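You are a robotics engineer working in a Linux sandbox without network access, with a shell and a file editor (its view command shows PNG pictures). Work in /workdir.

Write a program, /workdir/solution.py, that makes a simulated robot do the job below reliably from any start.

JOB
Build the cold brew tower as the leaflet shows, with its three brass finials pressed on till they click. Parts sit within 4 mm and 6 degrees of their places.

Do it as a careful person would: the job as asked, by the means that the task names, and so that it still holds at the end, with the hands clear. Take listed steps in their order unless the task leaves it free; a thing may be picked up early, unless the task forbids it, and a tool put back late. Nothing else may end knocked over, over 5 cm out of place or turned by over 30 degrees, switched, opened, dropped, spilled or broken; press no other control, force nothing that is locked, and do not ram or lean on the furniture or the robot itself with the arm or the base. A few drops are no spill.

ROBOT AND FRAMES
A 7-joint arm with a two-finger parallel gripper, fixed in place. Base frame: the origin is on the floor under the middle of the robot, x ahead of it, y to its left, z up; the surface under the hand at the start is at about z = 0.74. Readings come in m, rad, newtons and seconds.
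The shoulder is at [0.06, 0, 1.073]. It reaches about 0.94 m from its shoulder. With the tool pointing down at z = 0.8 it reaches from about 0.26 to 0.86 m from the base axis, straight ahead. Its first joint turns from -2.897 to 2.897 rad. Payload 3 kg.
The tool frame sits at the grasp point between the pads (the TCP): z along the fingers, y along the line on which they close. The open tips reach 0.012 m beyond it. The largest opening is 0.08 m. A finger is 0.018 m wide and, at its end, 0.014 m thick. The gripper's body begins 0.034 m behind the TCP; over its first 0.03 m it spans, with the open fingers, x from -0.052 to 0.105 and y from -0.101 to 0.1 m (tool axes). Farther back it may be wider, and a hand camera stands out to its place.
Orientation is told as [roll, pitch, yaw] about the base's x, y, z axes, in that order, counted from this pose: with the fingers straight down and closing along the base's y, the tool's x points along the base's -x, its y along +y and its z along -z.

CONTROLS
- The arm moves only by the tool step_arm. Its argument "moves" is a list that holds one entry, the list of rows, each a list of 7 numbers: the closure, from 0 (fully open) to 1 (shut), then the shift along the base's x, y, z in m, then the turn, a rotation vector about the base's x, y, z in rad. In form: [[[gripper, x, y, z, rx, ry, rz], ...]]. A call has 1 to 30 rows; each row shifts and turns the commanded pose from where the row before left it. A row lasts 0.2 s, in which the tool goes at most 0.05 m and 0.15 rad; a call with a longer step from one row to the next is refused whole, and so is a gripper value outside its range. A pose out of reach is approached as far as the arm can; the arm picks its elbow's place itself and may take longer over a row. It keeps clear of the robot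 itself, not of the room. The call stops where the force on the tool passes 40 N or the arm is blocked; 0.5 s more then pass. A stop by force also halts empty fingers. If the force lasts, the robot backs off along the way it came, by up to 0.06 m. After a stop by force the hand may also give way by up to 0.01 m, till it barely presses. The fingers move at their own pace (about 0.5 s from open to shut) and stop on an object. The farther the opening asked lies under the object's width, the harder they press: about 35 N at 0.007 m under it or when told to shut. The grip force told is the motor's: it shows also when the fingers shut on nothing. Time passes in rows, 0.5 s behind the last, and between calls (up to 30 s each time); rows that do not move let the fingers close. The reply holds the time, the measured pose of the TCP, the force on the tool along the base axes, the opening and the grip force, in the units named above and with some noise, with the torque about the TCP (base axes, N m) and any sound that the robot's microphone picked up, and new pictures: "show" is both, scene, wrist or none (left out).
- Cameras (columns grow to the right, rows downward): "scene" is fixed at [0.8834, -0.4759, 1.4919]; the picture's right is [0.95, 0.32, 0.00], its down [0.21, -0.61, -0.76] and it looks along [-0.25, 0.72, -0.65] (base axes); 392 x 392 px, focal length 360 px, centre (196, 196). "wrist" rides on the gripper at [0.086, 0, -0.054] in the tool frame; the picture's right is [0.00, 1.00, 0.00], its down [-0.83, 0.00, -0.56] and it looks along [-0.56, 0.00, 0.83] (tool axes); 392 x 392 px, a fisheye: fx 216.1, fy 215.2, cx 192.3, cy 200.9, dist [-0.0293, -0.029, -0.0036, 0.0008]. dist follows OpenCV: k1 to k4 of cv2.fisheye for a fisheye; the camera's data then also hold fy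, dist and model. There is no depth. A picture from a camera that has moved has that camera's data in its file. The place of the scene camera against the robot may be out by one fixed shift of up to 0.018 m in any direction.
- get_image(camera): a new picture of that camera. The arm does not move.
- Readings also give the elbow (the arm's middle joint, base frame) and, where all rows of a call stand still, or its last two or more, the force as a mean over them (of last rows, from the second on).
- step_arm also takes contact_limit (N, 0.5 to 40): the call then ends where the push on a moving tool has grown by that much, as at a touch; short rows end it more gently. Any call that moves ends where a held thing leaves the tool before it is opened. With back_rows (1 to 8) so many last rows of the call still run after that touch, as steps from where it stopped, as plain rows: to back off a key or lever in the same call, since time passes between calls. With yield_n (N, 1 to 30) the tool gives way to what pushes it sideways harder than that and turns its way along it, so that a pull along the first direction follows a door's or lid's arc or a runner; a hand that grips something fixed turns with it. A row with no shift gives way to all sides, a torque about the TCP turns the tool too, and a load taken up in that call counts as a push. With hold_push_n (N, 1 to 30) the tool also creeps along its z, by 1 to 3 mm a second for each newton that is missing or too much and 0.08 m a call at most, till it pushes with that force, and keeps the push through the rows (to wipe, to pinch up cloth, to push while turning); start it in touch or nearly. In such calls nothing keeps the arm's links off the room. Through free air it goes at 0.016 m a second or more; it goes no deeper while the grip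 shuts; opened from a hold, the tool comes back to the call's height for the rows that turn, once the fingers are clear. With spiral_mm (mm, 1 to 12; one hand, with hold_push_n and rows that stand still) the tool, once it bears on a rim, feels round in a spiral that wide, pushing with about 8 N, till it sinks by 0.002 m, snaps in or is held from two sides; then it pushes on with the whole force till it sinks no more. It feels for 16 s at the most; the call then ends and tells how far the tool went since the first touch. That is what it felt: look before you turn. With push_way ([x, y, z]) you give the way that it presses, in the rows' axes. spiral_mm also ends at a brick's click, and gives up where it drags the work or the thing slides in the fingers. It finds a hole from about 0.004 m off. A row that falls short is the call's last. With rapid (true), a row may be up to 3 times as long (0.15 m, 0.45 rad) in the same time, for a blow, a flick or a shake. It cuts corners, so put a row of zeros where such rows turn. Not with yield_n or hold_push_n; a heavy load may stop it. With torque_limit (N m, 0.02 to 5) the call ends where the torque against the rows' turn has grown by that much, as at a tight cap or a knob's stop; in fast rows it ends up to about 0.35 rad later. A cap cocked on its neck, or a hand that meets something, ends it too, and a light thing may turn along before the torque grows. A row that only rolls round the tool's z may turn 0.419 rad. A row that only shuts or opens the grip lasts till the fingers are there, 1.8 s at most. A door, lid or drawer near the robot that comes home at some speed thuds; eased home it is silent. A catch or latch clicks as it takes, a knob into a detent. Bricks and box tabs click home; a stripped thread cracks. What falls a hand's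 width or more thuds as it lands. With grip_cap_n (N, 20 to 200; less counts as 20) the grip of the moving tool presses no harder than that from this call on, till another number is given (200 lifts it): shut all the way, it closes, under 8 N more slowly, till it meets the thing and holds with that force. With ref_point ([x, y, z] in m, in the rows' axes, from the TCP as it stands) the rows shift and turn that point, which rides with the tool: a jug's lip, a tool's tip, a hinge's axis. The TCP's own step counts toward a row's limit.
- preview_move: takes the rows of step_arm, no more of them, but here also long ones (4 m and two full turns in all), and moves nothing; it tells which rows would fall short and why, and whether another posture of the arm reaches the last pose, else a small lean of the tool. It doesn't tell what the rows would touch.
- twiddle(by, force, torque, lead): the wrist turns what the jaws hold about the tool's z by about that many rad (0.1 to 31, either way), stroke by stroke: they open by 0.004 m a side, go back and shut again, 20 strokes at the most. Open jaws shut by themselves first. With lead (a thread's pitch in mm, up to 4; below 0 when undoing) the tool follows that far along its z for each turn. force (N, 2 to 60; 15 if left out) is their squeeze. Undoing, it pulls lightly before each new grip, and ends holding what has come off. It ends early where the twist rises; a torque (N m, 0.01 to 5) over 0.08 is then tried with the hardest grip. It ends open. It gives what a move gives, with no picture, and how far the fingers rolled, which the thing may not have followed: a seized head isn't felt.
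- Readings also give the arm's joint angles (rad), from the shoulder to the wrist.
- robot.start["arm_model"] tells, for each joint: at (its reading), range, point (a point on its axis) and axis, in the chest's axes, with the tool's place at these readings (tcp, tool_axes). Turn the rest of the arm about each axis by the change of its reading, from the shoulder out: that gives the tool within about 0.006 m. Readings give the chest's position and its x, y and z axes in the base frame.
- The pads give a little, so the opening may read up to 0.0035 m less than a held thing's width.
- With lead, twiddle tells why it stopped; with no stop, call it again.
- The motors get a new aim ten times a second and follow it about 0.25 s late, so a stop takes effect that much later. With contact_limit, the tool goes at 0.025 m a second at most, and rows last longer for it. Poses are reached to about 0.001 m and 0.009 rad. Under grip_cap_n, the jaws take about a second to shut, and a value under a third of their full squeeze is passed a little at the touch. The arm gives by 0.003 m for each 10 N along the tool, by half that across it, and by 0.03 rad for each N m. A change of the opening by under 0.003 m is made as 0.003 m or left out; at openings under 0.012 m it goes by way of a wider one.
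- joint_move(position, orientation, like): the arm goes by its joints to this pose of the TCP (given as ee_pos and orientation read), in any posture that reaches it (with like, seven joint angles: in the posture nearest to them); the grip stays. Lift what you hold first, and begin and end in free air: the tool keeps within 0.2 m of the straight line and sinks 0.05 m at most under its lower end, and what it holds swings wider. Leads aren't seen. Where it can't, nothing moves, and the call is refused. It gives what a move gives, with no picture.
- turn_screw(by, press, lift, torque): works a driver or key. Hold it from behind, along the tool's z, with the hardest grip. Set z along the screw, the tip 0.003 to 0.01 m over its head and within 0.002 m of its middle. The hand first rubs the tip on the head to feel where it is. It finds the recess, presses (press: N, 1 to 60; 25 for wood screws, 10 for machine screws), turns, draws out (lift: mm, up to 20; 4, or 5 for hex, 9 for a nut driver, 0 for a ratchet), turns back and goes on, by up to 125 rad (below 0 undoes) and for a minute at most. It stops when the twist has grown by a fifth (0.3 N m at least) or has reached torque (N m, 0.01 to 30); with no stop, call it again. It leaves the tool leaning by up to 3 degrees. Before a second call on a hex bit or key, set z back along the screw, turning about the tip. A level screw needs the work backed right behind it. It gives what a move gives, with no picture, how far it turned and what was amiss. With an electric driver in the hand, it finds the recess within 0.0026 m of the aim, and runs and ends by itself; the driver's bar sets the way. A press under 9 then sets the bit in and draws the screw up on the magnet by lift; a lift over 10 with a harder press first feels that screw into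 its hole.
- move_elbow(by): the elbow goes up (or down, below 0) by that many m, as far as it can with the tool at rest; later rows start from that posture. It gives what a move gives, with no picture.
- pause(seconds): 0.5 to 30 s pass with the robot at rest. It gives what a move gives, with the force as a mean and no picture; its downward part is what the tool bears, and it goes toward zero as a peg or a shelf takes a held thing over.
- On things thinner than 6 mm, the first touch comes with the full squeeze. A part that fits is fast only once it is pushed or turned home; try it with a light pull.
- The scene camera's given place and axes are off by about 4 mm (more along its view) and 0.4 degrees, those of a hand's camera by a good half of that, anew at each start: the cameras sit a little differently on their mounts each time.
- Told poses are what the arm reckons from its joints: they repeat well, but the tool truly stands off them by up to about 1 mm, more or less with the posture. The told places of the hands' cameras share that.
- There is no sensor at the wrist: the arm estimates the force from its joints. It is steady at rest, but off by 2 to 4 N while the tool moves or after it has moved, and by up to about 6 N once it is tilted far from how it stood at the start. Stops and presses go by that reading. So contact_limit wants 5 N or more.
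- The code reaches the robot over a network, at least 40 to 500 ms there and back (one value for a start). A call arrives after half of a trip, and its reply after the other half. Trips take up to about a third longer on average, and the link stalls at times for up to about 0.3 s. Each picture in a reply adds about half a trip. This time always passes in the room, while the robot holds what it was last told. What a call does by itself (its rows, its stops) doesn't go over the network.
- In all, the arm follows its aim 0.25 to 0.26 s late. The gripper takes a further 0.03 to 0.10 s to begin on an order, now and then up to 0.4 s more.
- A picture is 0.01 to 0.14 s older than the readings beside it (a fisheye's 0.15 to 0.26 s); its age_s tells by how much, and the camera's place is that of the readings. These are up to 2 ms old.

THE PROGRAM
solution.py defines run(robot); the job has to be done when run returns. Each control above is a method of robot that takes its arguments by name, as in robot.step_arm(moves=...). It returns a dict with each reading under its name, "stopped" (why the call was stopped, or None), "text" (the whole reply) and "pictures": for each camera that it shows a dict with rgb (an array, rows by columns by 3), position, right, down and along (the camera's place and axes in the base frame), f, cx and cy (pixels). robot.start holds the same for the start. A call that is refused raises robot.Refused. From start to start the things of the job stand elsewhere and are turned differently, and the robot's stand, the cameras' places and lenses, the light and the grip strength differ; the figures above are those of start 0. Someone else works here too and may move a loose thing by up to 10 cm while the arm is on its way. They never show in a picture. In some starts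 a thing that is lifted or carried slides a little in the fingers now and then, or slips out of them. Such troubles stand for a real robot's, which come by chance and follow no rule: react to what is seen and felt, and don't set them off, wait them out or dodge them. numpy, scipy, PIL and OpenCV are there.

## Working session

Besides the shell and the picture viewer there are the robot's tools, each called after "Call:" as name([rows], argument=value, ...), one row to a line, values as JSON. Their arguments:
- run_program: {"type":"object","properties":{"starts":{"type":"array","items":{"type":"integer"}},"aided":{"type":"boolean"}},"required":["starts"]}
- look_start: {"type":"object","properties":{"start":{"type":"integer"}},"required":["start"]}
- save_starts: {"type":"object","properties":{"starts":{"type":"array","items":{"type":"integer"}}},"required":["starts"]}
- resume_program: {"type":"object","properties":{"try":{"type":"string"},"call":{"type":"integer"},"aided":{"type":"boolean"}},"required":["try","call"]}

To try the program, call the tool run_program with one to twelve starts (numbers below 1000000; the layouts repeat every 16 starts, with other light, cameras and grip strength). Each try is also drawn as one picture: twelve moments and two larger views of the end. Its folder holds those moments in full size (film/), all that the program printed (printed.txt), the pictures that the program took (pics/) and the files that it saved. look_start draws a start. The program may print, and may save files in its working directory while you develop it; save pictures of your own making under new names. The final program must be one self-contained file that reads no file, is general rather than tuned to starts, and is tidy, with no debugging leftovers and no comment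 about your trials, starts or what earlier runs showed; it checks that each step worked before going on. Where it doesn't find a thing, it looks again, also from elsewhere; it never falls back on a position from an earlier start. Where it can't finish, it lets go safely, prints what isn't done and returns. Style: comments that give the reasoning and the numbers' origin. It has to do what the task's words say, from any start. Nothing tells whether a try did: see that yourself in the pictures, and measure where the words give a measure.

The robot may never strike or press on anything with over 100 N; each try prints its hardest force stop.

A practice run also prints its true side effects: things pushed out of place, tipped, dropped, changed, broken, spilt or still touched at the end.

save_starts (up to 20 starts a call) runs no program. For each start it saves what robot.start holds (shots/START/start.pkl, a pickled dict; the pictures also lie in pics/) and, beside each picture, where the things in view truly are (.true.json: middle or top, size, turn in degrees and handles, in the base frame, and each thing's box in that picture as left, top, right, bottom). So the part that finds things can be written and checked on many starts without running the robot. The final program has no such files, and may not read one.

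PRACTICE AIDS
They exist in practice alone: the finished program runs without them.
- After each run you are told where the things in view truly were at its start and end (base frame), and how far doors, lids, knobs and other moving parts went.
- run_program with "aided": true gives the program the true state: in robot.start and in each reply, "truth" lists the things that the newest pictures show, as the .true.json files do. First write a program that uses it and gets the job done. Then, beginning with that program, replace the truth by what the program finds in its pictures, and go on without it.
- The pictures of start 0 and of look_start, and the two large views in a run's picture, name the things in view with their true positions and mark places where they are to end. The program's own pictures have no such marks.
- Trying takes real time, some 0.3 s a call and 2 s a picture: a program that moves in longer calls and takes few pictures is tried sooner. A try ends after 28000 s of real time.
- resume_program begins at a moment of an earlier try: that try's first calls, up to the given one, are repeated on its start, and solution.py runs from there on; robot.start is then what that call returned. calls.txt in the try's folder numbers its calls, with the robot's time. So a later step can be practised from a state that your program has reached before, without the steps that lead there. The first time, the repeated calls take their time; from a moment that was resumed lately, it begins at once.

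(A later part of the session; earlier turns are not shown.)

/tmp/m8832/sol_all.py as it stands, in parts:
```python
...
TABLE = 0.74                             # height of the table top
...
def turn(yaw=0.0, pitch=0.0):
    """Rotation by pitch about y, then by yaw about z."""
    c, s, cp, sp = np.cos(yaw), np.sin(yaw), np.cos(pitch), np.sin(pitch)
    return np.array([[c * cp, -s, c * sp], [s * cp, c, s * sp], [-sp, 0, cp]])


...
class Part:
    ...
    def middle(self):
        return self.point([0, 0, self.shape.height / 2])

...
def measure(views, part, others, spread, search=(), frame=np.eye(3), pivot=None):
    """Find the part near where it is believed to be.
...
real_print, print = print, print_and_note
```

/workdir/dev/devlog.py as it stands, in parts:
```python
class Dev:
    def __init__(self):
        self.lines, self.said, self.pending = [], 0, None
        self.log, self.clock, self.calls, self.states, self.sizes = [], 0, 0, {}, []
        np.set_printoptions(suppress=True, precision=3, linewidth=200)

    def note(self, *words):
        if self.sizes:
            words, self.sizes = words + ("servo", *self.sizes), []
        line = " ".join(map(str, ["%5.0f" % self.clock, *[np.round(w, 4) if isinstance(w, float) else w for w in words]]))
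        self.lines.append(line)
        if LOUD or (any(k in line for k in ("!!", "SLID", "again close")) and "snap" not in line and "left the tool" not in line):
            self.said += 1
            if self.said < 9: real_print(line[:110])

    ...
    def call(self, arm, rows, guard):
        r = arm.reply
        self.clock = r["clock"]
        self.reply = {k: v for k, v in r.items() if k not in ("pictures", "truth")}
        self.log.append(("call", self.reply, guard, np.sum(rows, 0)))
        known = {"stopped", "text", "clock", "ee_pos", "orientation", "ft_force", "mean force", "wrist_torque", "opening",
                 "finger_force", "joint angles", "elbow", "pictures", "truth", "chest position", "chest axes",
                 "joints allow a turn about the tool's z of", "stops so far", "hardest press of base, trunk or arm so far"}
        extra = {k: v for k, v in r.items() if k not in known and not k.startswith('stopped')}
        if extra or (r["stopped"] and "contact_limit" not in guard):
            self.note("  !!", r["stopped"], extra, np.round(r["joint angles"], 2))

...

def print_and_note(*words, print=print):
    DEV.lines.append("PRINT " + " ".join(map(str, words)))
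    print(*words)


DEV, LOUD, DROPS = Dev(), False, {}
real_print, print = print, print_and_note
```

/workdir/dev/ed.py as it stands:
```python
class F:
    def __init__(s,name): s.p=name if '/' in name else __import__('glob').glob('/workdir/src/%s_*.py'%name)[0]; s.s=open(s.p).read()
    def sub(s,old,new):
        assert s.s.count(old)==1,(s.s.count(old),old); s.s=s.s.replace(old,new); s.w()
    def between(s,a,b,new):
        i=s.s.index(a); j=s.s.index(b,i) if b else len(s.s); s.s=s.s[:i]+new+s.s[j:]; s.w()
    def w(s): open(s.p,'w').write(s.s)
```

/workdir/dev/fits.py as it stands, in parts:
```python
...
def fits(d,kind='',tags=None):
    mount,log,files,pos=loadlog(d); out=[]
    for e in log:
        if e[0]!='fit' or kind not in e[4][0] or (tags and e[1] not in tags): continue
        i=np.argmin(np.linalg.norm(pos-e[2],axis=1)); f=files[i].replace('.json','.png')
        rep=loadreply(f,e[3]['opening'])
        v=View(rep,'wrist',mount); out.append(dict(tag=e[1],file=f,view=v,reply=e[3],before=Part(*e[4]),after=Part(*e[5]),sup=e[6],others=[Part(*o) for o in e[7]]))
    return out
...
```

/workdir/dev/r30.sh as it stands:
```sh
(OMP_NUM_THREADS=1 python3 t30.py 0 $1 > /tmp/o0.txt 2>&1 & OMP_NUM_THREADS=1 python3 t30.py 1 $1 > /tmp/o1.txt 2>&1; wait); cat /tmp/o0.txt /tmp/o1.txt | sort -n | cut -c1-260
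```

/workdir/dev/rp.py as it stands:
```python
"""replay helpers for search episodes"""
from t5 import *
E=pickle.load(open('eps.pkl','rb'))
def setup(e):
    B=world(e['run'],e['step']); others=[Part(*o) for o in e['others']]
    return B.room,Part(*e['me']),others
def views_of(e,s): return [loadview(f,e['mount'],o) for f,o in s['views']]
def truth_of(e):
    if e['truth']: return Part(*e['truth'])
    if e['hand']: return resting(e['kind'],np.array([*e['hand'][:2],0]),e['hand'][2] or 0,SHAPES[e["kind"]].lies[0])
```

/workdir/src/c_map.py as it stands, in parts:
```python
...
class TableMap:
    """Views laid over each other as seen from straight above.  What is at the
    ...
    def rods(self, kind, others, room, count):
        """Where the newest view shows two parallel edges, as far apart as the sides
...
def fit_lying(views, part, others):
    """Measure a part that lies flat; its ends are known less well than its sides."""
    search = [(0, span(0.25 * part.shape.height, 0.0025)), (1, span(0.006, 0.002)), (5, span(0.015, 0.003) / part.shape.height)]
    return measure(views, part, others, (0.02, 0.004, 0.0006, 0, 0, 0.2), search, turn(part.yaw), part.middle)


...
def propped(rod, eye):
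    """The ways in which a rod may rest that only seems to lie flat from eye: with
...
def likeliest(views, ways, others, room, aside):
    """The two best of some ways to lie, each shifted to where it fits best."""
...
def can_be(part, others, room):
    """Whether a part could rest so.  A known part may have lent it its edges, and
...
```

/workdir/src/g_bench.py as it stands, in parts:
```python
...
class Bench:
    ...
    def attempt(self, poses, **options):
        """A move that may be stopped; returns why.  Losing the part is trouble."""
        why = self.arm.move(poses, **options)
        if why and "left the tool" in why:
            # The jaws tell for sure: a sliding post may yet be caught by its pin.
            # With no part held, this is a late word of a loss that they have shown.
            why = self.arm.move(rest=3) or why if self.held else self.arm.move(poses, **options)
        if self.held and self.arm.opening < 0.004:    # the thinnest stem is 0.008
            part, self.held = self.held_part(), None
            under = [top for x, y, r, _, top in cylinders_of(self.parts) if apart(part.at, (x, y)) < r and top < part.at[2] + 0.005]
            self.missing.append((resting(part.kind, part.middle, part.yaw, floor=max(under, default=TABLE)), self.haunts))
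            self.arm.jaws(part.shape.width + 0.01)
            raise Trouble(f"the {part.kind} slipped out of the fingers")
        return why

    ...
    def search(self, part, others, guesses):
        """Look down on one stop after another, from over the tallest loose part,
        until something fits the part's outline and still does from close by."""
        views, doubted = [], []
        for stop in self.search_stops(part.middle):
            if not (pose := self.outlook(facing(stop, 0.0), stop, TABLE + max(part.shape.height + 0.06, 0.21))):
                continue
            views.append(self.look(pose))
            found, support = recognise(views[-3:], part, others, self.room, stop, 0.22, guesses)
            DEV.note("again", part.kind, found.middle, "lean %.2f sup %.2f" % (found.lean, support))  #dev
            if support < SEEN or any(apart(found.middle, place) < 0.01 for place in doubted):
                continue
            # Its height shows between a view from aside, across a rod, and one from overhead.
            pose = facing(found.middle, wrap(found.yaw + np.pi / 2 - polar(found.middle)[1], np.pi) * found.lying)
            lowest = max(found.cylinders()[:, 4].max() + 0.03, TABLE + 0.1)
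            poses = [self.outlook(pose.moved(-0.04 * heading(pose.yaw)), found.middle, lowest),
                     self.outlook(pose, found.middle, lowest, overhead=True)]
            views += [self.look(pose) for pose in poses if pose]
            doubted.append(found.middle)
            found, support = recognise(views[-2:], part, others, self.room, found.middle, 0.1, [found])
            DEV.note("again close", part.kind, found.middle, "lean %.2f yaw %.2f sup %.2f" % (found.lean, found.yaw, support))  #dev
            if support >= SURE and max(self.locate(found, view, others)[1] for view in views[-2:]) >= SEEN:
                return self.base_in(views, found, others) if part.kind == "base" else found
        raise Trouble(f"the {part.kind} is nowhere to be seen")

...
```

```bash
cd /workdir/dev && cat > /tmp/v4.py <<'EOF'
import sys; sys.path.insert(0,'/workdir/dev')
from rp import *
for i,k in ((41,1),(41,3)):
    e=E[i]; s=e['steps'][k]; room,me,others=setup(e); V=views_of(e,s); mid=np.r_[s['tcp'][:2],TABLE]
    t=TableMap(V,mid,.22); print(i,k,len(V))
    for rod in t.rods(me.kind,others,room,3):
        f,a=fit_lying(V,rod,others); print('   rod',rod.middle.round(3),round(rod.yaw,2),'| flat %.2f'%a,f.middle.round(3),round(f.yaw,2))
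        for w in likeliest(V,propped(f,V[-1].eye),others,room,.002):
            g,b=measure(V, w, others, (0.01, 0.004, 0.002, 0, 0.03, 0.1), (), turn(w.yaw), w.middle)
            print('        prop %.2f'%b,g.middle.round(3),'l%.2f low %.3f'%(g.lean,g.lowest),can_be(g,others,room))
EOF
OMP_NUM_THREADS=1 python3 /tmp/v4.py | sed 's/np\.//g'
```

```text
41 1 2
   rod [0.476 0.55  0.749] 2.41 | flat 0.33 [0.454 0.572 0.75 ] 2.44
        prop 0.29 [0.445 0.576 0.773] l1.61 low 0.762 True
        prop 0.24 [0.464 0.558 0.776] l1.10 low 0.735 False
   rod [0.484 0.544 0.749] -0.73 | flat 0.27 [0.457 0.566 0.749] -0.78
        prop 0.34 [0.451 0.568 0.773] l1.58 low 0.763 True
        prop 0.30 [0.46  0.561 0.775] l1.94 low 0.742 True
   rod [0.387 0.551 0.749] 2.67 | flat 0.77 [0.368 0.567 0.749] 2.74
        prop 0.26 [0.376 0.564 0.772] l1.57 low 0.763 True
   rod [0.396 0.547 0.749] -0.47 | flat 0.72 [0.364 0.569 0.749] -0.41
        prop 0.26 [0.398 0.551 0.776] l1.57 low 0.767 True
        prop 0.26 [0.352 0.575 0.761] l1.55 low 0.750 False
   rod [0.557 0.457 0.749] 0.84 | flat 0.26 [0.556 0.456 0.749] 0.85
        prop 0.30 [0.537 0.45  0.773] l1.58 low 0.764 True
   rod [0.55  0.449 0.749] -2.3 | flat 0.56 [0.545 0.442 0.749] -2.23
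        prop 0.23 [0.538 0.457 0.774] l1.58 low 0.764 True
41 3 3
   rod [0.379 0.561 0.749] 2.72 | flat 0.63 [0.379 0.562 0.749] 2.73
        prop 0.27 [0.364 0.551 0.779] l1.53 low 0.767 True
        prop 0.34 [0.362 0.564 0.758] l1.56 low 0.748 False
   rod [0.389 0.556 0.749] -0.42 | flat 0.44 [0.388 0.559 0.749] -0.41
        prop 0.27 [0.367 0.551 0.777] l1.63 low 0.765 True
        prop 0.35 [0.398 0.548 0.757] l1.57 low 0.748 False
   rod [0.341 0.565 0.749] 2.72 | flat 0.33 [0.363 0.563 0.749] 2.72
        prop 0.31 [0.365 0.55  0.771] l1.57 low 0.762 True
        prop 0.26 [0.389 0.549 0.761] l1.54 low 0.749 True
   rod [0.351 0.56  0.749] -0.42 | flat 0.36 [0.374 0.558 0.749] -0.41
        prop 0.31 [0.373 0.546 0.771] l1.58 low 0.761 True
        prop 0.29 [0.396 0.546 0.762] l1.59 low 0.752 False
   rod [0.474 0.568 0.749] 2.46 | flat 0.28 [0.443 0.59  0.749] 2.33
        prop 0.24 [0.439 0.57  0.774] l1.58 low 0.764 True
   rod [0.482 0.561 0.749] -0.68 | flat 0.27 [0.465 0.574 0.749] -0.83
        prop 0.25 [0.448 0.566 0.772] l1.56 low 0.762 True
        prop 0.30 [0.458 0.553 0.773] l1.89 low 0.743 True
```

```bash
cd /workdir/dev && python3 - <<'EOF'
from ed import F
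f=F('c')
f.sub("propped(fits[-1][0], views[-1].eye), others, room, 0.002)","propped(rod, views[-1].eye), others, room, 0.002)")
EOF
sh r30.sh 32,33,37,38,39,41,43,45,81,53
```

```text
32 start64 walnut post  ?0.68(0.588 0.478 l1.77 y-1.71) 2.1s
33 start64 walnut post lying +0.53 +0.57 C+0.68 4.0s
37 start65 walnut post lying +0.60 +0.61 C+0.64 2.8s
38 start66 walnut post  ?0.66(0.664 0.664 l1.75 y0.46) ?0.61(0.663 0.664 l1.75 y0.46) C?0.56(0.662 0.664 l1.75 y0.47) 2.8s
39 start66 walnut post lying FALSE0.57(0.489 0.523 l1.45 y1.09) C+0.47 2.9s
41 start67 walnut post  . ?0.47(0.448 0.566 l1.58 y-0.70) ?0.39(0.399 0.652 l1.57 y2.73) ?0.49(0.448 0.566 l1.57 y-0.71) . 3.8s
43 start68 walnut post  ?0.43(0.412 0.631 l1.85 y-1.43) . 3.2s
45 start69 walnut post  ?0.78(0.244 0.885 l1.39 y-1.40) . . ?0.78(0.466 0.477 l0.00 y-0.00) . . . 3.6s
53 tart200 walnut post lying +0.66(0.458 0.436 l1.57 y-2.01) 1.8s
81 tart206 walnut post lying +0.58 C+0.55 2.8s
```

```bash
cd /workdir && f=$(ls shots/*/*.true.json | head -1); python3 -c "
import json,sys; t=json.load(open('$f')); print(type(t)); print(json.dumps(t)[:700])"; cat dev/build.py; cat dev/stats.py | head -30
```

```text
"""build.py [final] | [resume RUN "step name"] [stop "step name"]"""
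import glob,sys,re,pickle
a=sys.argv
src=''.join(open(f).read() for f in sorted(glob.glob('/workdir/src/*.py')))
if 'final' in a:
    src=''.join(l.replace('#final ','') for l in src.splitlines(True) if not l.rstrip().endswith('#dev'))
    assert 'DEV' not in src
else:
    res=tuple(a[a.index('resume')+1:][:2]) if 'resume' in a else None
    src+=open('/workdir/dev/devlog.py').read()+'RESUME, STOP_AT = %r, %r\n'%(res,a[a.index('stop')+1] if 'stop' in a else None)
    if 'drops' in a: src+='DROPS = %s\n'%a[a.index('drops')+1]
    if res: print('resume try',res[0],'call',pickle.load(open('/workdir/runs/%s/states.pkl'%res[0],'rb'))[res[1]]['calls'])
open('/workdir/solution.py','w').write(src); compile(src,'solution.py','exec'); print(len(src.splitlines()),'lines')
"""stats.py RUNGLOB : per kind support and offsets of the logged fits"""
from ld import *
import collections
runs=sorted(sum([glob.glob('/workdir/runs/'+g) for g in sys.argv[1:]],[])); T=collections.defaultdict(list); R=collections.defaultdict(list)
for d in runs:
    _,log=pickle.load(open(d+'/log.pkl','rb'))
    for e in log:
        if e[0]=='fit':
            lv=turn(e[3]['orientation'][2]); dd=(e[5][1]-e[4][1])@lv*1e3
            T[e[1],e[4][0]].append([e[6],*dd]); R[d[-11:],e[1]].append(dd)
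for tag in ('locate','beside','ref','hand','hover','rod','touch','placed'):
    print(tag)
    for (t,k),v in T.items():
        if t==tag: v=np.array(v); print('   %-14s n %3d sup min %.2f p10 %.2f med %.2f   med d'%(k,len(v),v[:,0].min(),np.percentile(v[:,0],10),np.median(v[:,0])),np.round(np.median(v[:,1:],0),1),'mad',np.round(1.48*np.median(abs(v[:,1:]-np.median(v[:,1:],0)),0),1))
for d in runs: print(d[-11:],*[(t,np.round(np.median(R[d[-11:],t],0),1).tolist()) for t in ('ref','hand','hover','placed') if R[d[-11:],t]])ls: cannot access 'shots/*/*.true.json': No such file or directory
Traceback (most recent call last):
  File "<string>", line 2, in <module>
    import json,sys; t=json.load(open('')); print(type(t)); print(json.dumps(t)[:700])
                                 ~~~~^^^^
FileNotFoundError: [Errno 2] No such file or directory: ''
```

```bash
cd /workdir && f=$(find . -name "*.true.json" | head -1); echo $f; python3 -c "
import json,sys; t=json.load(open('$f')); print(type(t)); print(json.dumps(t)[:700])"
```

```text
./shots/3/pics/000_wrist.true.json
<class 'dict'>
{"time_s": 0.0, "things": [{"name": "round tower base", "centre": [0.574, 0.424, 0.753], "size": [0.18, 0.18, 0.026], "yaw": 51.0, "tilt": 0, "foot_top_z": [0.74, 0.766], "box": [341, 127, 400, 215]}, {"name": "long walnut post", "centre": [0.34, 0.65, 0.829], "size": [0.019, 0.019, 0.162], "yaw": -23.0, "tilt": 0, "foot_top_z": [0.748, 0.91]}, {"name": "short beech post", "centre": [0.343, 0.595, 0.825], "size": [0.019, 0.019, 0.122], "yaw": -23.0, "tilt": 0, "foot_top_z": [0.764, 0.886]}, {"name": "long walnut post", "centre": [0.386, 0.631, 0.829], "size": [0.019, 0.019, 0.162], "yaw": -23.0, "tilt": 0, "foot_top_z": [0.748, 0.91]}, {"name": "short beech post", "centre": [0.389, 0.575, 0.
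```

```bash
cd /workdir && for d in runs/02[3-9]_* runs/03[0-3]_*; do [ -f $d/notes.txt ] && awk -v d=$(basename $d) '/DROP/{drop=1} /slipped out/{ if(!drop) {print d, $0; want=1}; drop=0} /again close/{ if(want) print "      ",$0; want=0}' $d/notes.txt; done | sed 's/PRINT //; s/slipped out of the fingers//; s/again close//' | cut -c1-110 | paste -sd' ' | sed 's/ \(0[23][0-9]_start\)/\n\1/g; s/  */ /g'
```

```text
025_start36 red lid: the red lid 
025_start36 red lid: the red lid 
025_start36 finial 1: the finial 
025_start62 walnut post 1: the walnut post 
026_start40 needle: the needle 
026_start42 walnut post 1: the walnut post 
029_start52 lower shelf: the shelf 483 shelf [0.273 0.48 0.746] lean 0.00 yaw 1.54 sup 0.88
029_start52 upper shelf: the shelf 855 shelf [0.151 0.66 0.747] lean 0.00 yaw 0.81 sup 0.90
029_start52 finial 3: the finial 1058 finial [0.291 0.264 0.752] lean 0.00 yaw -0.00 sup 0.79
029_start52 blue lid: the blue lid 1264 blue lid [0.724 0.216 0.748] lean 0.00 yaw 0.22 sup 0.79
029_start54 upper shelf: the shelf 910 shelf [0.32 0.475 0.746] lean 0.00 yaw 0.81 sup 0.85
029_start54 blue lid: the blue lid 1294 blue lid [0.85 0.139 0.747] lean 0.00 yaw -0.00 sup 0.86
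029_start55 water glass: the water glass 1092 water glass [ 0.625 -0.076 0.769] lean 1.57 yaw -1.59 sup 0.49
029_start57 beech post 1: the beech post 620 beech post [0.608 0.501 0.801] lean 0.00 yaw -0.00 sup 0.82
029_start57 upper shelf: the shelf 781 shelf [0.34 0.594 0.746] lean 0.00 yaw 0.29 sup 0.87
029_start57 finial 3: the finial 950 finial [0.617 0.094 0.752] lean 0.00 yaw -0.00 sup 0.79
029_start58 filter: the filter 538 filter [0.588 0.224 0.78 ] lean 0.00 yaw -0.00 sup 0.73
032_start70 carafe: the carafe 360 carafe [0.688 0.274 0.765] lean 1.57 yaw 1.89 sup 0.47
032_start74 walnut post 1: the walnut post 197 walnut post [0.592 0.584 0.829] lean 0.00 yaw -0.00 sup 0.81
032_start74 blue lid: the blue lid 1063 blue lid [0.39 0.59 0.748] lean 0.00 yaw -0.00 sup 0.71
032_start80 coaster: the coaster 335 coaster [0.485 0.075 0.748] lean 0.00 yaw -0.00 sup 0.87
032_start81 upper shelf: the shelf 895 shelf [0.307 0.354 0.746] lean 0.00 yaw 1.21 sup 0.86
033_start201 beech post 1: the beech post 908 beech post [0.481 0.635 0.825] lean 0.00 yaw -0.00 sup 0.66
033_start201 finial 3: the finial 1262 finial [0.622 0.096 0.752] lean 0.00 yaw -0.00 sup 0.81
```

```bash
cd /workdir/dev && python3 - <<'EOF'
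from ed import F
f=F('/workdir/dev/devlog.py')
f.sub("""        self.lines.append(line)
""","""        if "again close" in line and self.truth:
            t = min(self.truth, key=lambda t: np.linalg.norm(np.subtract(t["centre"], words[2])))
            line += " T %s %s %s" % (t["name"].split()[-1], t["centre"], t.get("tilt"))
        self.lines.append(line)
""")
f.sub("real_print(line[:110])","real_print(line[:125])")
f.sub("self.lines, self.said, self.pending = [], 0, None","self.lines, self.said, self.pending, self.truth = [], 0, None, None")
f.sub("""        self.clock = r["clock"]
""","""        self.clock = r["clock"]
        if r.get("truth"):
            self.truth = r["truth"]["things"] if isinstance(r["truth"], dict) else r["truth"]
            self.log.append(("truth", self.clock, self.truth))
""")
f.sub('''("!!", "SLID", "again close")) and "snap" not in line and "left the tool" not in line):''','''("!!", "SLID")) and not DROPS and "snap" not in line and "left the tool" not in line):''')
f.sub('''def print_and_note(*words, print=print):
    DEV.lines.append("PRINT " + " ".join(map(str, words)))
    print(*words)''','''def print_and_note(*words, print=print):
    DEV.lines.append("PRINT " + " ".join(map(str, words)))
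    if not (DROPS and "slipped" in str(words)): print(*words)''')
EOF
cd .. && python3 dev/build.py drops '{"coaster":[(0,22)],"white lid":[(0,22)],"lower shelf":[(0,22)],"filter":[(0,12)],"red lid":[(0,22)],"beech post 2":[(0,22)],"finial 2":[(0,22)],"needle":[(0,14)],"blue lid":[(0,22)]}'
```

```text
2328 lines
```

Call:
run_program(starts=[208,209,210,211,212,213,214,215], aided=true)

```text
start 208: the program crashed; ended at 499 s after 192 calls; force stops 0; side effects: none; picture: runs/034_start208/film.png
truly, at the start (base frame, m): round tower base middle [0.605, 0.228, 0.753], turned -60.0 degrees; long walnut post middle [0.5, 0.581, 0.829], turned -7.0 degrees; short beech post middle [0.518, 0.528, 0.825], turned -7.0 degrees; long walnut post middle [0.55, 0.574, 0.829], turned -7.0 degrees; short beech post middle [0.568, 0.521, 0.825], turned -7.0 degrees; long walnut post middle [0.599, 0.568, 0.829], turned -7.0 degrees; short beech post middle [0.618, 0.515, 0.825], turned -7.0 degrees; three-armed shelf middle [0.415, 0.35, 0.746], turned -26.0 degrees; three-armed shelf middle [0.219, 0.493, 0.746], turned 25.0 degrees; cork coaster middle [0.483, 0.075, 0.748], turned 148.0 degrees; straight glass carafe middle [0.815, 0.061, 0.776], turned 33.0 degrees; white drip lid middle [0.61, -0.087, 0.748], turned 27.0 degrees; short grounds glass middle [0.697, -0.054, 0.768], turned -25.0 degrees; stemmed steel filter middle [0.941, 0.035, 0.78], turned -149.0 degrees; red shower lid middle [0.75, 0.127, 0.748], turned 10.0 degrees; tall water glass middle [0.815, -0.056, 0.777], turned 59.0 degrees
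truly, at the end (base frame, m): round tower base middle [0.605, 0.228, 0.753], turned -60.0 degrees; short beech post middle [0.518, 0.528, 0.825], turned -7.0 degrees; long walnut post middle [0.663, 0.262, 0.831], turned -13.0 degrees; short beech post middle [0.568, 0.521, 0.825], turned -7.0 degrees; long walnut post middle [0.605, 0.16, 0.831], turned -17.0 degrees; short beech post middle [0.618, 0.515, 0.825], turned -7.0 degrees; three-armed shelf middle [0.415, 0.35, 0.746], turned -26.0 degrees; three-armed shelf middle [0.219, 0.493, 0.746], turned 25.0 degrees; cork coaster middle [0.605, 0.228, 0.77], turned 171.0 degrees; straight glass carafe middle [0.605, 0.228, 0.81], turned 30.0 degrees; white drip lid middle [0.611, -0.082, 0.748], turned 26.0 degrees; short grounds glass middle [0.7, -0.109, 0.768], turned -25.0 degrees; stemmed steel filter middle [0.767, -0.152, 0.78], turned -173.0 degrees; red shower lid middle [0.75, 0.127, 0.748], turned 10.0 degrees; tall water glass middle [0.815, -0.056, 0.777], turned 59.0 degrees; brass valve needle middle [0.649, 0.561, 0.798], turned -7.0 degrees
built 6 clicks 0
Traceback (most recent call last):
  File "solution.py", line 2177, in run
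    phase()
    ~~~~~^^
  File "solution.py", line 2137, in build
    self.do(step)
    ~~~~~~~^^^^^^
  File "solution.py", line 2116, in do
    self.find_again(*self.missing[0])
    ~~~~~~~~~~~~~~~^^^^^^^^^^^^^^^^^^
  File "solution.py", line 1763, in find_again
    found = self.search(before, without(self.parts, *group), [before, *guesses])
  File "solution.py", line 1738, in search
    views.append(self.look(pose))
                 ~~~~~~~~~^^^^^^
  File "solution.py", line 1575, in look
    self.travel(pose, rest=2, show="wrist")
    ~~~~~~~~~~~^^^^^^^^^^^^^^^^^^^^^^^^^^^^
  File "solution.py", line 1565, in travel
    self.follow(path + down + [goal], **options)
    ~~~~~~~~~~~^^^^^^^^^^^^^^^^^^^^^^^^^^^^^^^^^
  File "solution.py", line 1542, in follow
    why = self.attempt(path, **options)
  File "solution.py", line 1514, in attempt
    why = self.arm.move(poses, **options)
  File "solution.py", line 1211, in move
    self.reply = self.robot.step_arm(moves=[batch], **extra, **guard)
                 ~~~~~~~~~~~~~~~~~~~^^^^^^^^^^^^^^^^^^^^^^^^^^^^^^^^^
  File "solution.py", line 2279, in call
    reply = dev.dropping(thing, k) if dev.pending and name == "step_arm" else thing(**k)
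            ~~~~~~~~~~~~^^^^^^^^^^
  File "solution.py", line 2258, in dropping
    rows[-2:, 0] = 1 - (b.held.shape.width + 0.008) / FULL_OPENING
                        ^^^^^^^^^^^^
AttributeError: 'NoneType' object has no attribute 'shape'

start 209: the program ran to its end; ended at 1567 s after 656 calls; force stops 0; side effects: none; picture: runs/034_start209/film.png
truly, at the start (base frame, m): round tower base middle [0.546, 0.288, 0.753], turned -135.0 degrees; long walnut post middle [0.368, 0.665, 0.829], turned -7.0 degrees; short beech post middle [0.387, 0.612, 0.825], turned -7.0 degrees; long walnut post middle [0.418, 0.659, 0.829], turned -7.0 degrees; short beech post middle [0.436, 0.606, 0.825], turned -7.0 degrees; long walnut post middle [0.467, 0.652, 0.829], turned -7.0 degrees; short beech post middle [0.486, 0.6, 0.825], turned -7.0 degrees; three-armed shelf middle [0.308, 0.355, 0.746], turned -22.0 degrees; three-armed shelf middle [0.127, 0.516, 0.746], turned 93.0 degrees; cork coaster middle [0.42, 0.11, 0.748], turned -54.0 degrees; straight glass carafe middle [0.437, 0.204, 0.776], turned -40.0 degrees; white drip lid middle [0.739, -0.136, 0.748], turned -124.0 degrees; short grounds glass middle [0.536, 0.046, 0.768], turned 60.0 degrees; stemmed steel filter middle [0.787, 0.171, 0.78], turned 58.0 degrees; red shower lid middle [0.682, 0.018, 0.748], turned -52.0 degrees; tall water glass middle [0.706, 0.408, 0.777], turned -105.0 degrees
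truly, at the end (base frame, m): round tower base middle [0.546, 0.288, 0.753], turned -135.0 degrees; long walnut post middle [0.48, 0.27, 0.831], turned -39.0 degrees; short beech post middle [0.48, 0.27, 0.959], turned -36.0 degrees; short beech post middle [0.564, 0.353, 0.959], turned -21.0 degrees; long walnut post middle [0.593, 0.239, 0.831], turned -11.0 degrees; short beech post middle [0.593, 0.239, 0.959], turned -18.0 degrees; three-armed shelf middle [0.55, 0.304, 0.892], turned -16.0 degrees; three-armed shelf middle [0.551, 0.304, 1.004], turned -15.0 degrees; cork coaster middle [0.546, 0.287, 0.77], turned 75.0 degrees; straight glass carafe middle [0.545, 0.286, 0.81], turned 8.0 degrees; white drip lid middle [0.546, 0.285, 0.848], turned -8.0 degrees; short grounds glass middle [0.544, 0.287, 0.906], turned 86.0 degrees; stemmed steel filter middle [0.544, 0.287, 0.923], turned 75.0 degrees; red shower lid middle [0.544, 0.287, 0.936], turned -23.0 degrees; tall water glass middle [0.547, 0.288, 1.027], turned -117.0 degrees; brass valve needle middle [0.547, 0.288, 1.047], turned -26.0 degrees
The tower is built.
built 21 clicks 3

start 210: the program ran to its end; ended at 1723 s after 679 calls; force stops 0; side effects: none; picture: runs/034_start210/film.png
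truly, at the start (base frame, m): round tower base middle [0.519, 0.288, 0.753], turned -54.0 degrees; long walnut post middle [0.538, 0.714, 0.829], turned -63.0 degrees; short beech post middle [0.505, 0.67, 0.825], turned -63.0 degrees; long walnut post middle [0.56, 0.67, 0.829], turned -63.0 degrees; short beech post middle [0.527, 0.625, 0.825], turned -63.0 degrees; long walnut post middle [0.583, 0.625, 0.829], turned -63.0 degrees; short beech post middle [0.55, 0.58, 0.825], turned -63.0 degrees; three-armed shelf middle [0.34, 0.452, 0.746], turned -51.0 degrees; three-armed shelf middle [0.153, 0.63, 0.746], turned 90.0 degrees; cork coaster middle [0.617, 0.089, 0.748], turned -31.0 degrees; straight glass carafe middle [0.743, 0.229, 0.776], turned 93.0 degrees; white drip lid middle [0.725, -0.008, 0.748], turned -163.0 degrees; short grounds glass middle [0.536, 0.045, 0.768], turned -50.0 degrees; stemmed steel filter middle [0.591, -0.047, 0.78], turned -123.0 degrees; red shower lid middle [0.442, 0.095, 0.748], turned -20.0 degrees; tall water glass middle [0.887, 0.202, 0.777], turned -87.0 degrees
truly, at the end (base frame, m): round tower base middle [0.519, 0.288, 0.753], turned -54.0 degrees; long walnut post middle [0.457, 0.316, 0.831], turned -81.0 degrees; short beech post middle [0.457, 0.316, 0.959], turned -81.0 degrees; long walnut post middle [0.574, 0.327, 0.831], turned -104.0 degrees; short beech post middle [0.574, 0.327, 0.959], turned -89.0 degrees; long walnut post middle [0.526, 0.22, 0.831], turned -108.0 degrees; short beech post middle [0.526, 0.22, 0.959], turned -100.0 degrees; three-armed shelf middle [0.533, 0.297, 1.004], turned -55.0 degrees; three-armed shelf middle [0.503, 0.296, 0.892], turned 66.0 degrees; cork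 coaster middle [0.519, 0.288, 0.77], turned 27.0 degrees; straight glass carafe middle [0.518, 0.287, 0.81], turned 111.0 degrees; white drip lid middle [0.518, 0.287, 0.848], turned -125.0 degrees; short grounds glass middle [0.519, 0.288, 0.906], turned -24.0 degrees; stemmed steel filter middle [0.518, 0.288, 0.923], turned -66.0 degrees; red shower lid middle [0.518, 0.288, 0.936], turned 124.0 degrees; tall water glass middle [0.78, -0.133, 0.778], turned -110.0 degrees
finial 2: the finial is nowhere to be seen
finial 2: the finial is nowhere to be seen
finial 2: the finial is nowhere to be seen
finial 2: the finial is nowhere to be seen
finial 2: the finial is nowhere to be seen
Not done: the finial 2 is not in place; still to be placed: finial 2, finial 3, water glass, needle, blue lid
built 16 clicks 1

start 211: the program ran to its end; ended at 830 s after 290 calls; force stops 0; side effects: none; picture: runs/034_start211/film.png
truly, at the start (base frame, m): round tower base middle [0.575, 0.424, 0.753], turned 51.0 degrees; long walnut post middle [0.34, 0.65, 0.829], turned -23.0 degrees; short beech post middle [0.343, 0.594, 0.825], turned -23.0 degrees; long walnut post middle [0.386, 0.63, 0.829], turned -23.0 degrees; short beech post middle [0.389, 0.575, 0.825], turned -23.0 degrees; long walnut post middle [0.432, 0.611, 0.829], turned -23.0 degrees; short beech post middle [0.435, 0.555, 0.825], turned -23.0 degrees; three-armed shelf middle [0.31, 0.388, 0.746], turned 49.0 degrees; three-armed shelf middle [0.128, 0.513, 0.746], turned -13.0 degrees; cork coaster middle [0.651, -0.117, 0.748], turned -78.0 degrees; straight glass carafe middle [0.665, 0.0, 0.776], turned -168.0 degrees; white drip lid middle [0.537, 0.036, 0.748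], turned -150.0 degrees; short grounds glass middle [0.686, 0.092, 0.768], turned -45.0 degrees; stemmed steel filter middle [0.61, 0.116, 0.78], turned 12.0 degrees; red shower lid middle [0.355, 0.202, 0.748], turned -132.0 degrees; tall water glass middle [0.729, 0.167, 0.777], turned 69.0 degrees
truly, at the end (base frame, m): round tower base middle [0.575, 0.424, 0.753], turned 51.0 degrees; long walnut post middle [0.522, 0.466, 0.831], turned -45.0 degrees; short beech post middle [0.343, 0.594, 0.825], turned -23.0 degrees; long walnut post middle [0.638, 0.448, 0.831], turned 2.0 degrees; short beech post middle [0.389, 0.575, 0.825], turned -23.0 degrees; long walnut post middle [0.564, 0.356, 0.831], turned -7.0 degrees; short beech post middle [0.435, 0.555, 0.825], turned -23.0 degrees; three-armed shelf middle [0.31, 0.388, 0.746], turned 49.0 degrees; three-armed shelf middle [0.128, 0.513, 0.746], turned -13.0 degrees; cork coaster middle [0.676, -0.017, 0.82], turned -66.0 degrees; straight glass carafe middle [0.665, 0.0, 0.776], turned -168.0 degrees; white drip lid middle [0.537, 0.036, 0.748], turned -150.0 degrees; short grounds glass middle [0.686, 0.092, 0.768], turned -45.0 degrees; stemmed steel filter middle [0.61, 0.116, 0.78], turned 12.0 degrees; red shower lid middle [0.355, 0.202, 0.748], turned -132.0 degrees; tall water glass middle [0.729, 0.167, 0.777], turned 69.0 degrees
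coaster: the coaster is nowhere to be seen
coaster: the coaster is nowhere to be seen
coaster: the coaster is nowhere to be seen
coaster: the coaster is nowhere to be seen
coaster: the coaster is nowhere to be seen
Not done: the coaster is not in place; still to be placed: coaster, carafe, white lid, lower shelf, grounds glass, filter, red lid, beech post 1, beech post 2, beech post 3, upper shelf, finial 1, finial 2, finial 3, water glass, needle, blue lid
built 4 clicks 0

start 212: the program ran to its end; ended at 848 s after 334 calls; force stops 3, the hardest at 40 N; side effects: none; picture: runs/034_start212/film.png
truly, at the start (base frame, m): round tower base middle [0.47, 0.373, 0.753], turned -131.0 degrees; long walnut post middle [0.366, 0.75, 0.829], turned -13.0 degrees; short beech post middle [0.379, 0.696, 0.825], turned -13.0 degrees; long walnut post middle [0.414, 0.739, 0.829], turned -13.0 degrees; short beech post middle [0.427, 0.684, 0.825], turned -13.0 degrees; long walnut post middle [0.463, 0.727, 0.829], turned -13.0 degrees; short beech post middle [0.476, 0.673, 0.825], turned -13.0 degrees; three-armed shelf middle [0.272, 0.495, 0.746], turned -2.0 degrees; three-armed shelf middle [0.133, 0.664, 0.746], turned 77.0 degrees; cork coaster middle [0.661, 0.091, 0.748], turned 8.0 degrees; straight glass carafe middle [0.608, 0.514, 0.776], turned -131.0 degrees; white drip lid middle [0.455, 0.059, 0.748], turned 11.0 degrees; short grounds glass middle [0.517, 0.195, 0.768], turned 8.0 degrees; stemmed steel filter middle [0.607, 0.287, 0.78], turned 140.0 degrees; red shower lid middle [0.562, 0.023, 0.748], turned 174.0 degrees; tall water glass middle [0.58, 0.618, 0.777], turned 153.0 degrees
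truly, at the end (base frame, m): round tower base middle [0.47, 0.373, 0.753], turned -131.0 degrees; long walnut post middle [0.521, 0.328, 0.831], turned -16.0 degrees; short beech post middle [0.379, 0.696, 0.825], turned -13.0 degrees; long walnut post middle [0.483, 0.44, 0.831], turned -1.0 degrees; short beech post middle [0.427, 0.684, 0.825], turned -13.0 degrees; long walnut post middle [0.406, 0.351, 0.831], turned -29.0 degrees; short beech post middle [0.476, 0.673, 0.825], turned -13.0 degrees; three-armed shelf middle [0.463, 0.398, 0.918], turned -11.0 degrees; three-armed shelf middle [0.133, 0.664, 0.746], turned 77.0 degrees; cork coaster middle [0.471, 0.374, 0.77], turned 65.0 degrees; straight glass carafe middle [0.471, 0.374, 0.81], turned -104.0 degrees; white drip lid middle [0.471, 0.374, 0.848], turned 83.0 degrees; short grounds glass middle [0.517, 0.195, 0.768], turned 8.0 degrees; stemmed steel filter middle [0.607, 0.287, 0.78], turned 140.0 degrees; red shower lid middle [0.627, -0.028, 0.748], turned 177.0 degrees; tall water glass middle [0.58, 0.618, 0.777], turned 153.0 degrees
lower shelf: the shelf is nowhere to be seen
lower shelf: the shelf is nowhere to be seen
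lower shelf: stopped in row 3: the force on the tool passed its limit at 40 N (the readings are from after the stop); the commanded pose is now the measured one
lower shelf: stopped in row 4: the force on the tool passed its limit at 40 N (the readings are from after the stop); the commanded pose is now the measured one
lower shelf: stopped in row 4: the force on the tool passed its limit at 40 N (the readings are from after the stop); the commanded pose is now the measured one
Not done: the lower shelf is not in place; still to be placed: lower shelf, grounds glass, filter, red lid, beech post 1, beech post 2, beech post 3, upper shelf, finial 1, finial 2, finial 3, water glass, needle, blue lid
built 7 clicks 0

start 213: the program ran to its end; ended at 1311 s after 548 calls; force stops 0; side effects: none; picture: runs/034_start213/film.png
truly, at the start (base frame, m): round tower base middle [0.368, 0.438, 0.753], turned -45.0 degrees; long walnut post middle [0.265, 0.773, 0.829], turned -25.0 degrees; short beech post middle [0.266, 0.717, 0.825], turned -25.0 degrees; long walnut post middle [0.31, 0.752, 0.829], turned -25.0 degrees; short beech post middle [0.311, 0.696, 0.825], turned -25.0 degrees; long walnut post middle [0.355, 0.73, 0.829], turned -25.0 degrees; short beech post middle [0.356, 0.674, 0.825], turned -25.0 degrees; three-armed shelf middle [0.183, 0.596, 0.746], turned -48.0 degrees; three-armed shelf middle [0.028, 0.785, 0.746], turned 24.0 degrees; cork coaster middle [0.662, 0.22, 0.748], turned -155.0 degrees; straight glass carafe middle [0.434, 0.193, 0.776], turned 148.0 degrees; white drip lid middle [0.469, 0.068, 0.748], turned 34.0 degrees; short grounds glass middle [0.709, 0.088, 0.768], turned -139.0 degrees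; stemmed steel filter middle [0.475, 0.356, 0.78], turned 142.0 degrees; red shower lid middle [0.576, 0.122, 0.748], turned -130.0 degrees; tall water glass middle [0.49, 0.534, 0.777], turned 104.0 degrees
truly, at the end (base frame, m): round tower base middle [0.368, 0.438, 0.753], turned -45.0 degrees; long walnut post middle [0.302, 0.456, 0.831], turned -39.0 degrees; short beech post middle [0.302, 0.456, 0.959], turned -37.0 degrees; long walnut post middle [0.416, 0.486, 0.831], turned -73.0 degrees; short beech post middle [0.416, 0.487, 0.959], turned -42.0 degrees; long walnut post middle [0.385, 0.372, 0.831], turned -94.0 degrees; short beech post middle [0.385, 0.372, 0.959], turned -83.0 degrees; three-armed shelf middle [0.38, 0.451, 0.892], turned -45.0 degrees; three-armed shelf middle [0.351, 0.443, 1.004], turned 75.0 degrees; cork coaster middle [0.368, 0.439, 0.77], turned -130.0 degrees; straight glass carafe middle [0.368, 0.439, 0.81], turned 168.0 degrees; white drip lid middle [0.368, 0.439, 0.848], turned 70.0 degrees; short grounds glass middle [0.368, 0.439, 0.906], turned -92.0 degrees; stemmed steel filter middle [0.368, 0.438, 0.923], turned 76.0 degrees; red shower lid middle [0.369, 0.439, 0.936], turned -59.0 degrees; tall water glass middle [0.368, 0.439, 1.027], turned 109.0 degrees
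needle: no room for a grip on the needle
needle: no room for a grip on the needle
needle: no room for a grip on the needle
needle: no room for a grip on the needle
needle: no room for a grip on the needle
Not done: the needle is not in place; still to be placed: needle, blue lid
built 19 clicks 3

start 214: the program ran to its end; ended at 1383 s after 618 calls; force stops 0; side effects: none; picture: runs/034_start214/film.png
truly, at the start (base frame, m): round tower base middle [0.509, 0.368, 0.753], turned -45.0 degrees; long walnut post middle [0.445, 0.761, 0.829], turned -73.0 degrees; short beech post middle [0.404, 0.723, 0.825], turned -73.0 degrees; long walnut post middle [0.459, 0.713, 0.829], turned -73.0 degrees; short beech post middle [0.419, 0.675, 0.825], turned -73.0 degrees; long walnut post middle [0.474, 0.665, 0.829], turned -73.0 degrees; short beech post middle [0.433, 0.627, 0.825], turned -73.0 degrees; three-armed shelf middle [0.331, 0.489, 0.746], turned -44.0 degrees; three-armed shelf middle [0.199, 0.639, 0.746], turned -17.0 degrees; cork coaster middle [0.687, 0.392, 0.748], turned 67.0 degrees; straight glass carafe middle [0.701, 0.234, 0.776], turned 151.0 degrees; white drip lid middle [0.668, 0.158, 0.748], turned 141.0 degrees; short grounds glass middle [0.773, 0.325, 0.768], turned 60.0 degrees; stemmed steel filter middle [0.578, 0.039, 0.78], turned 95.0 degrees; red shower lid middle [0.808, 0.028, 0.748], turned 79.0 degrees; tall water glass middle [0.555, 0.184, 0.777], turned -75.0 degrees
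truly, at the end (base frame, m): round tower base middle [0.509, 0.368, 0.753], turned -45.0 degrees; long walnut post middle [0.443, 0.385, 0.831], turned -91.0 degrees; short beech post middle [0.443, 0.385, 0.959], turned -93.0 degrees; long walnut post middle [0.557, 0.416, 0.831], turned -94.0 degrees; short beech post middle [0.557, 0.416, 0.959], turned -95.0 degrees; long walnut post middle [0.526, 0.302, 0.831], turned -109.0 degrees; short beech post middle [0.526, 0.302, 0.959], turned -99.0 degrees; three-armed shelf middle [0.521, 0.38, 1.004], turned -45.0 degrees; three-armed shelf middle [0.522, 0.38, 0.892], turned -45.0 degrees; cork coaster middle [0.509, 0.368, 0.77], turned 79.0 degrees; straight glass carafe middle [0.509, 0.368, 0.81], turned 178.0 degrees; short grounds glass middle [0.509, 0.367, 0.906], turned 75.0 degrees; stemmed steel filter middle [0.51, 0.367, 0.923], turned 131.0 degrees; red shower lid middle [0.51, 0.368, 0.936], turned 117.0 degrees; tall water glass middle [0.509, 0.367, 1.027], turned -86.0 degrees; brass valve needle middle [0.508, 0.367, 1.047], turned -9.0 degrees
The tower is built.
built 21 clicks 3

start 215: the program ran to its end; ended at 1016 s after 402 calls; force stops 0; side effects: none; picture: runs/034_start215/film.png
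truly, at the start (base frame, m): round tower base middle [0.523, 0.316, 0.753], turned -45.0 degrees; long walnut post middle [0.551, 0.702, 0.829], turned -64.0 degrees; short beech post middle [0.517, 0.657, 0.825], turned -64.0 degrees; long walnut post middle [0.573, 0.657, 0.829], turned -64.0 degrees; short beech post middle [0.539, 0.612, 0.825], turned -64.0 degrees; long walnut post middle [0.595, 0.612, 0.829], turned -64.0 degrees; short beech post middle [0.561, 0.567, 0.825], turned -64.0 degrees; three-armed shelf middle [0.343, 0.408, 0.746], turned -142.0 degrees; three-armed shelf middle [0.201, 0.56, 0.746], turned 15.0 degrees; cork coaster middle [0.389, 0.238, 0.748], turned -23.0 degrees; straight glass carafe middle [0.593, -0.079, 0.776], turned 58.0 degrees; white drip lid middle [0.616, 0.164, 0.748], turned 173.0 degrees; short grounds glass middle [0.867, 0.08, 0.768], turned -23.0 degrees; stemmed steel filter middle [0.708, 0.107, 0.78], turned -122.0 degrees; red shower lid middle [0.704, -0.132, 0.748], turned -46.0 degrees; tall water glass middle [0.627, 0.029, 0.777], turned 176.0 degrees
truly, at the end (base frame, m): round tower base middle [0.523, 0.316, 0.753], turned -45.0 degrees; long walnut post middle [0.458, 0.333, 0.831], turned -79.0 degrees; short beech post middle [0.517, 0.657, 0.825], turned -64.0 degrees; long walnut post middle [0.571, 0.364, 0.831], turned -101.0 degrees; short beech post middle [0.539, 0.612, 0.825], turned -64.0 degrees; long walnut post middle [0.541, 0.25, 0.831], turned -105.0 degrees; short beech post middle [0.561, 0.567, 0.825], turned -64.0 degrees; three-armed shelf middle [0.533, 0.452, 0.757], turned 104.0 degrees; three-armed shelf middle [0.201, 0.56, 0.746], turned 15.0 degrees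; cork coaster middle [0.523, 0.315, 0.77], turned -12.0 degrees; straight glass carafe middle [0.523, 0.315, 0.81], turned 83.0 degrees; white drip lid middle [0.523, 0.314, 0.848], turned -98.0 degrees; short grounds glass middle [0.867, 0.08, 0.768], turned -23.0 degrees; stemmed steel filter middle [0.708, 0.107, 0.78], turned -122.0 degrees; red shower lid middle [0.704, -0.132, 0.748], turned -46.0 degrees; tall water glass middle [0.627, 0.029, 0.777], turned 176.0 degrees
lower shelf: the shelf is nowhere to be seen
lower shelf: the shelf is nowhere to be seen
lower shelf: the shelf is nowhere to be seen
lower shelf: the shelf is nowhere to be seen
lower shelf: the shelf is nowhere to be seen
Not done: the lower shelf is not in place; still to be placed: lower shelf, grounds glass, filter, red lid, beech post 1, beech post 2, beech post 3, upper shelf, finial 1, finial 2, finial 3, water glass, needle, blue lid
built 7 clicks 0
```

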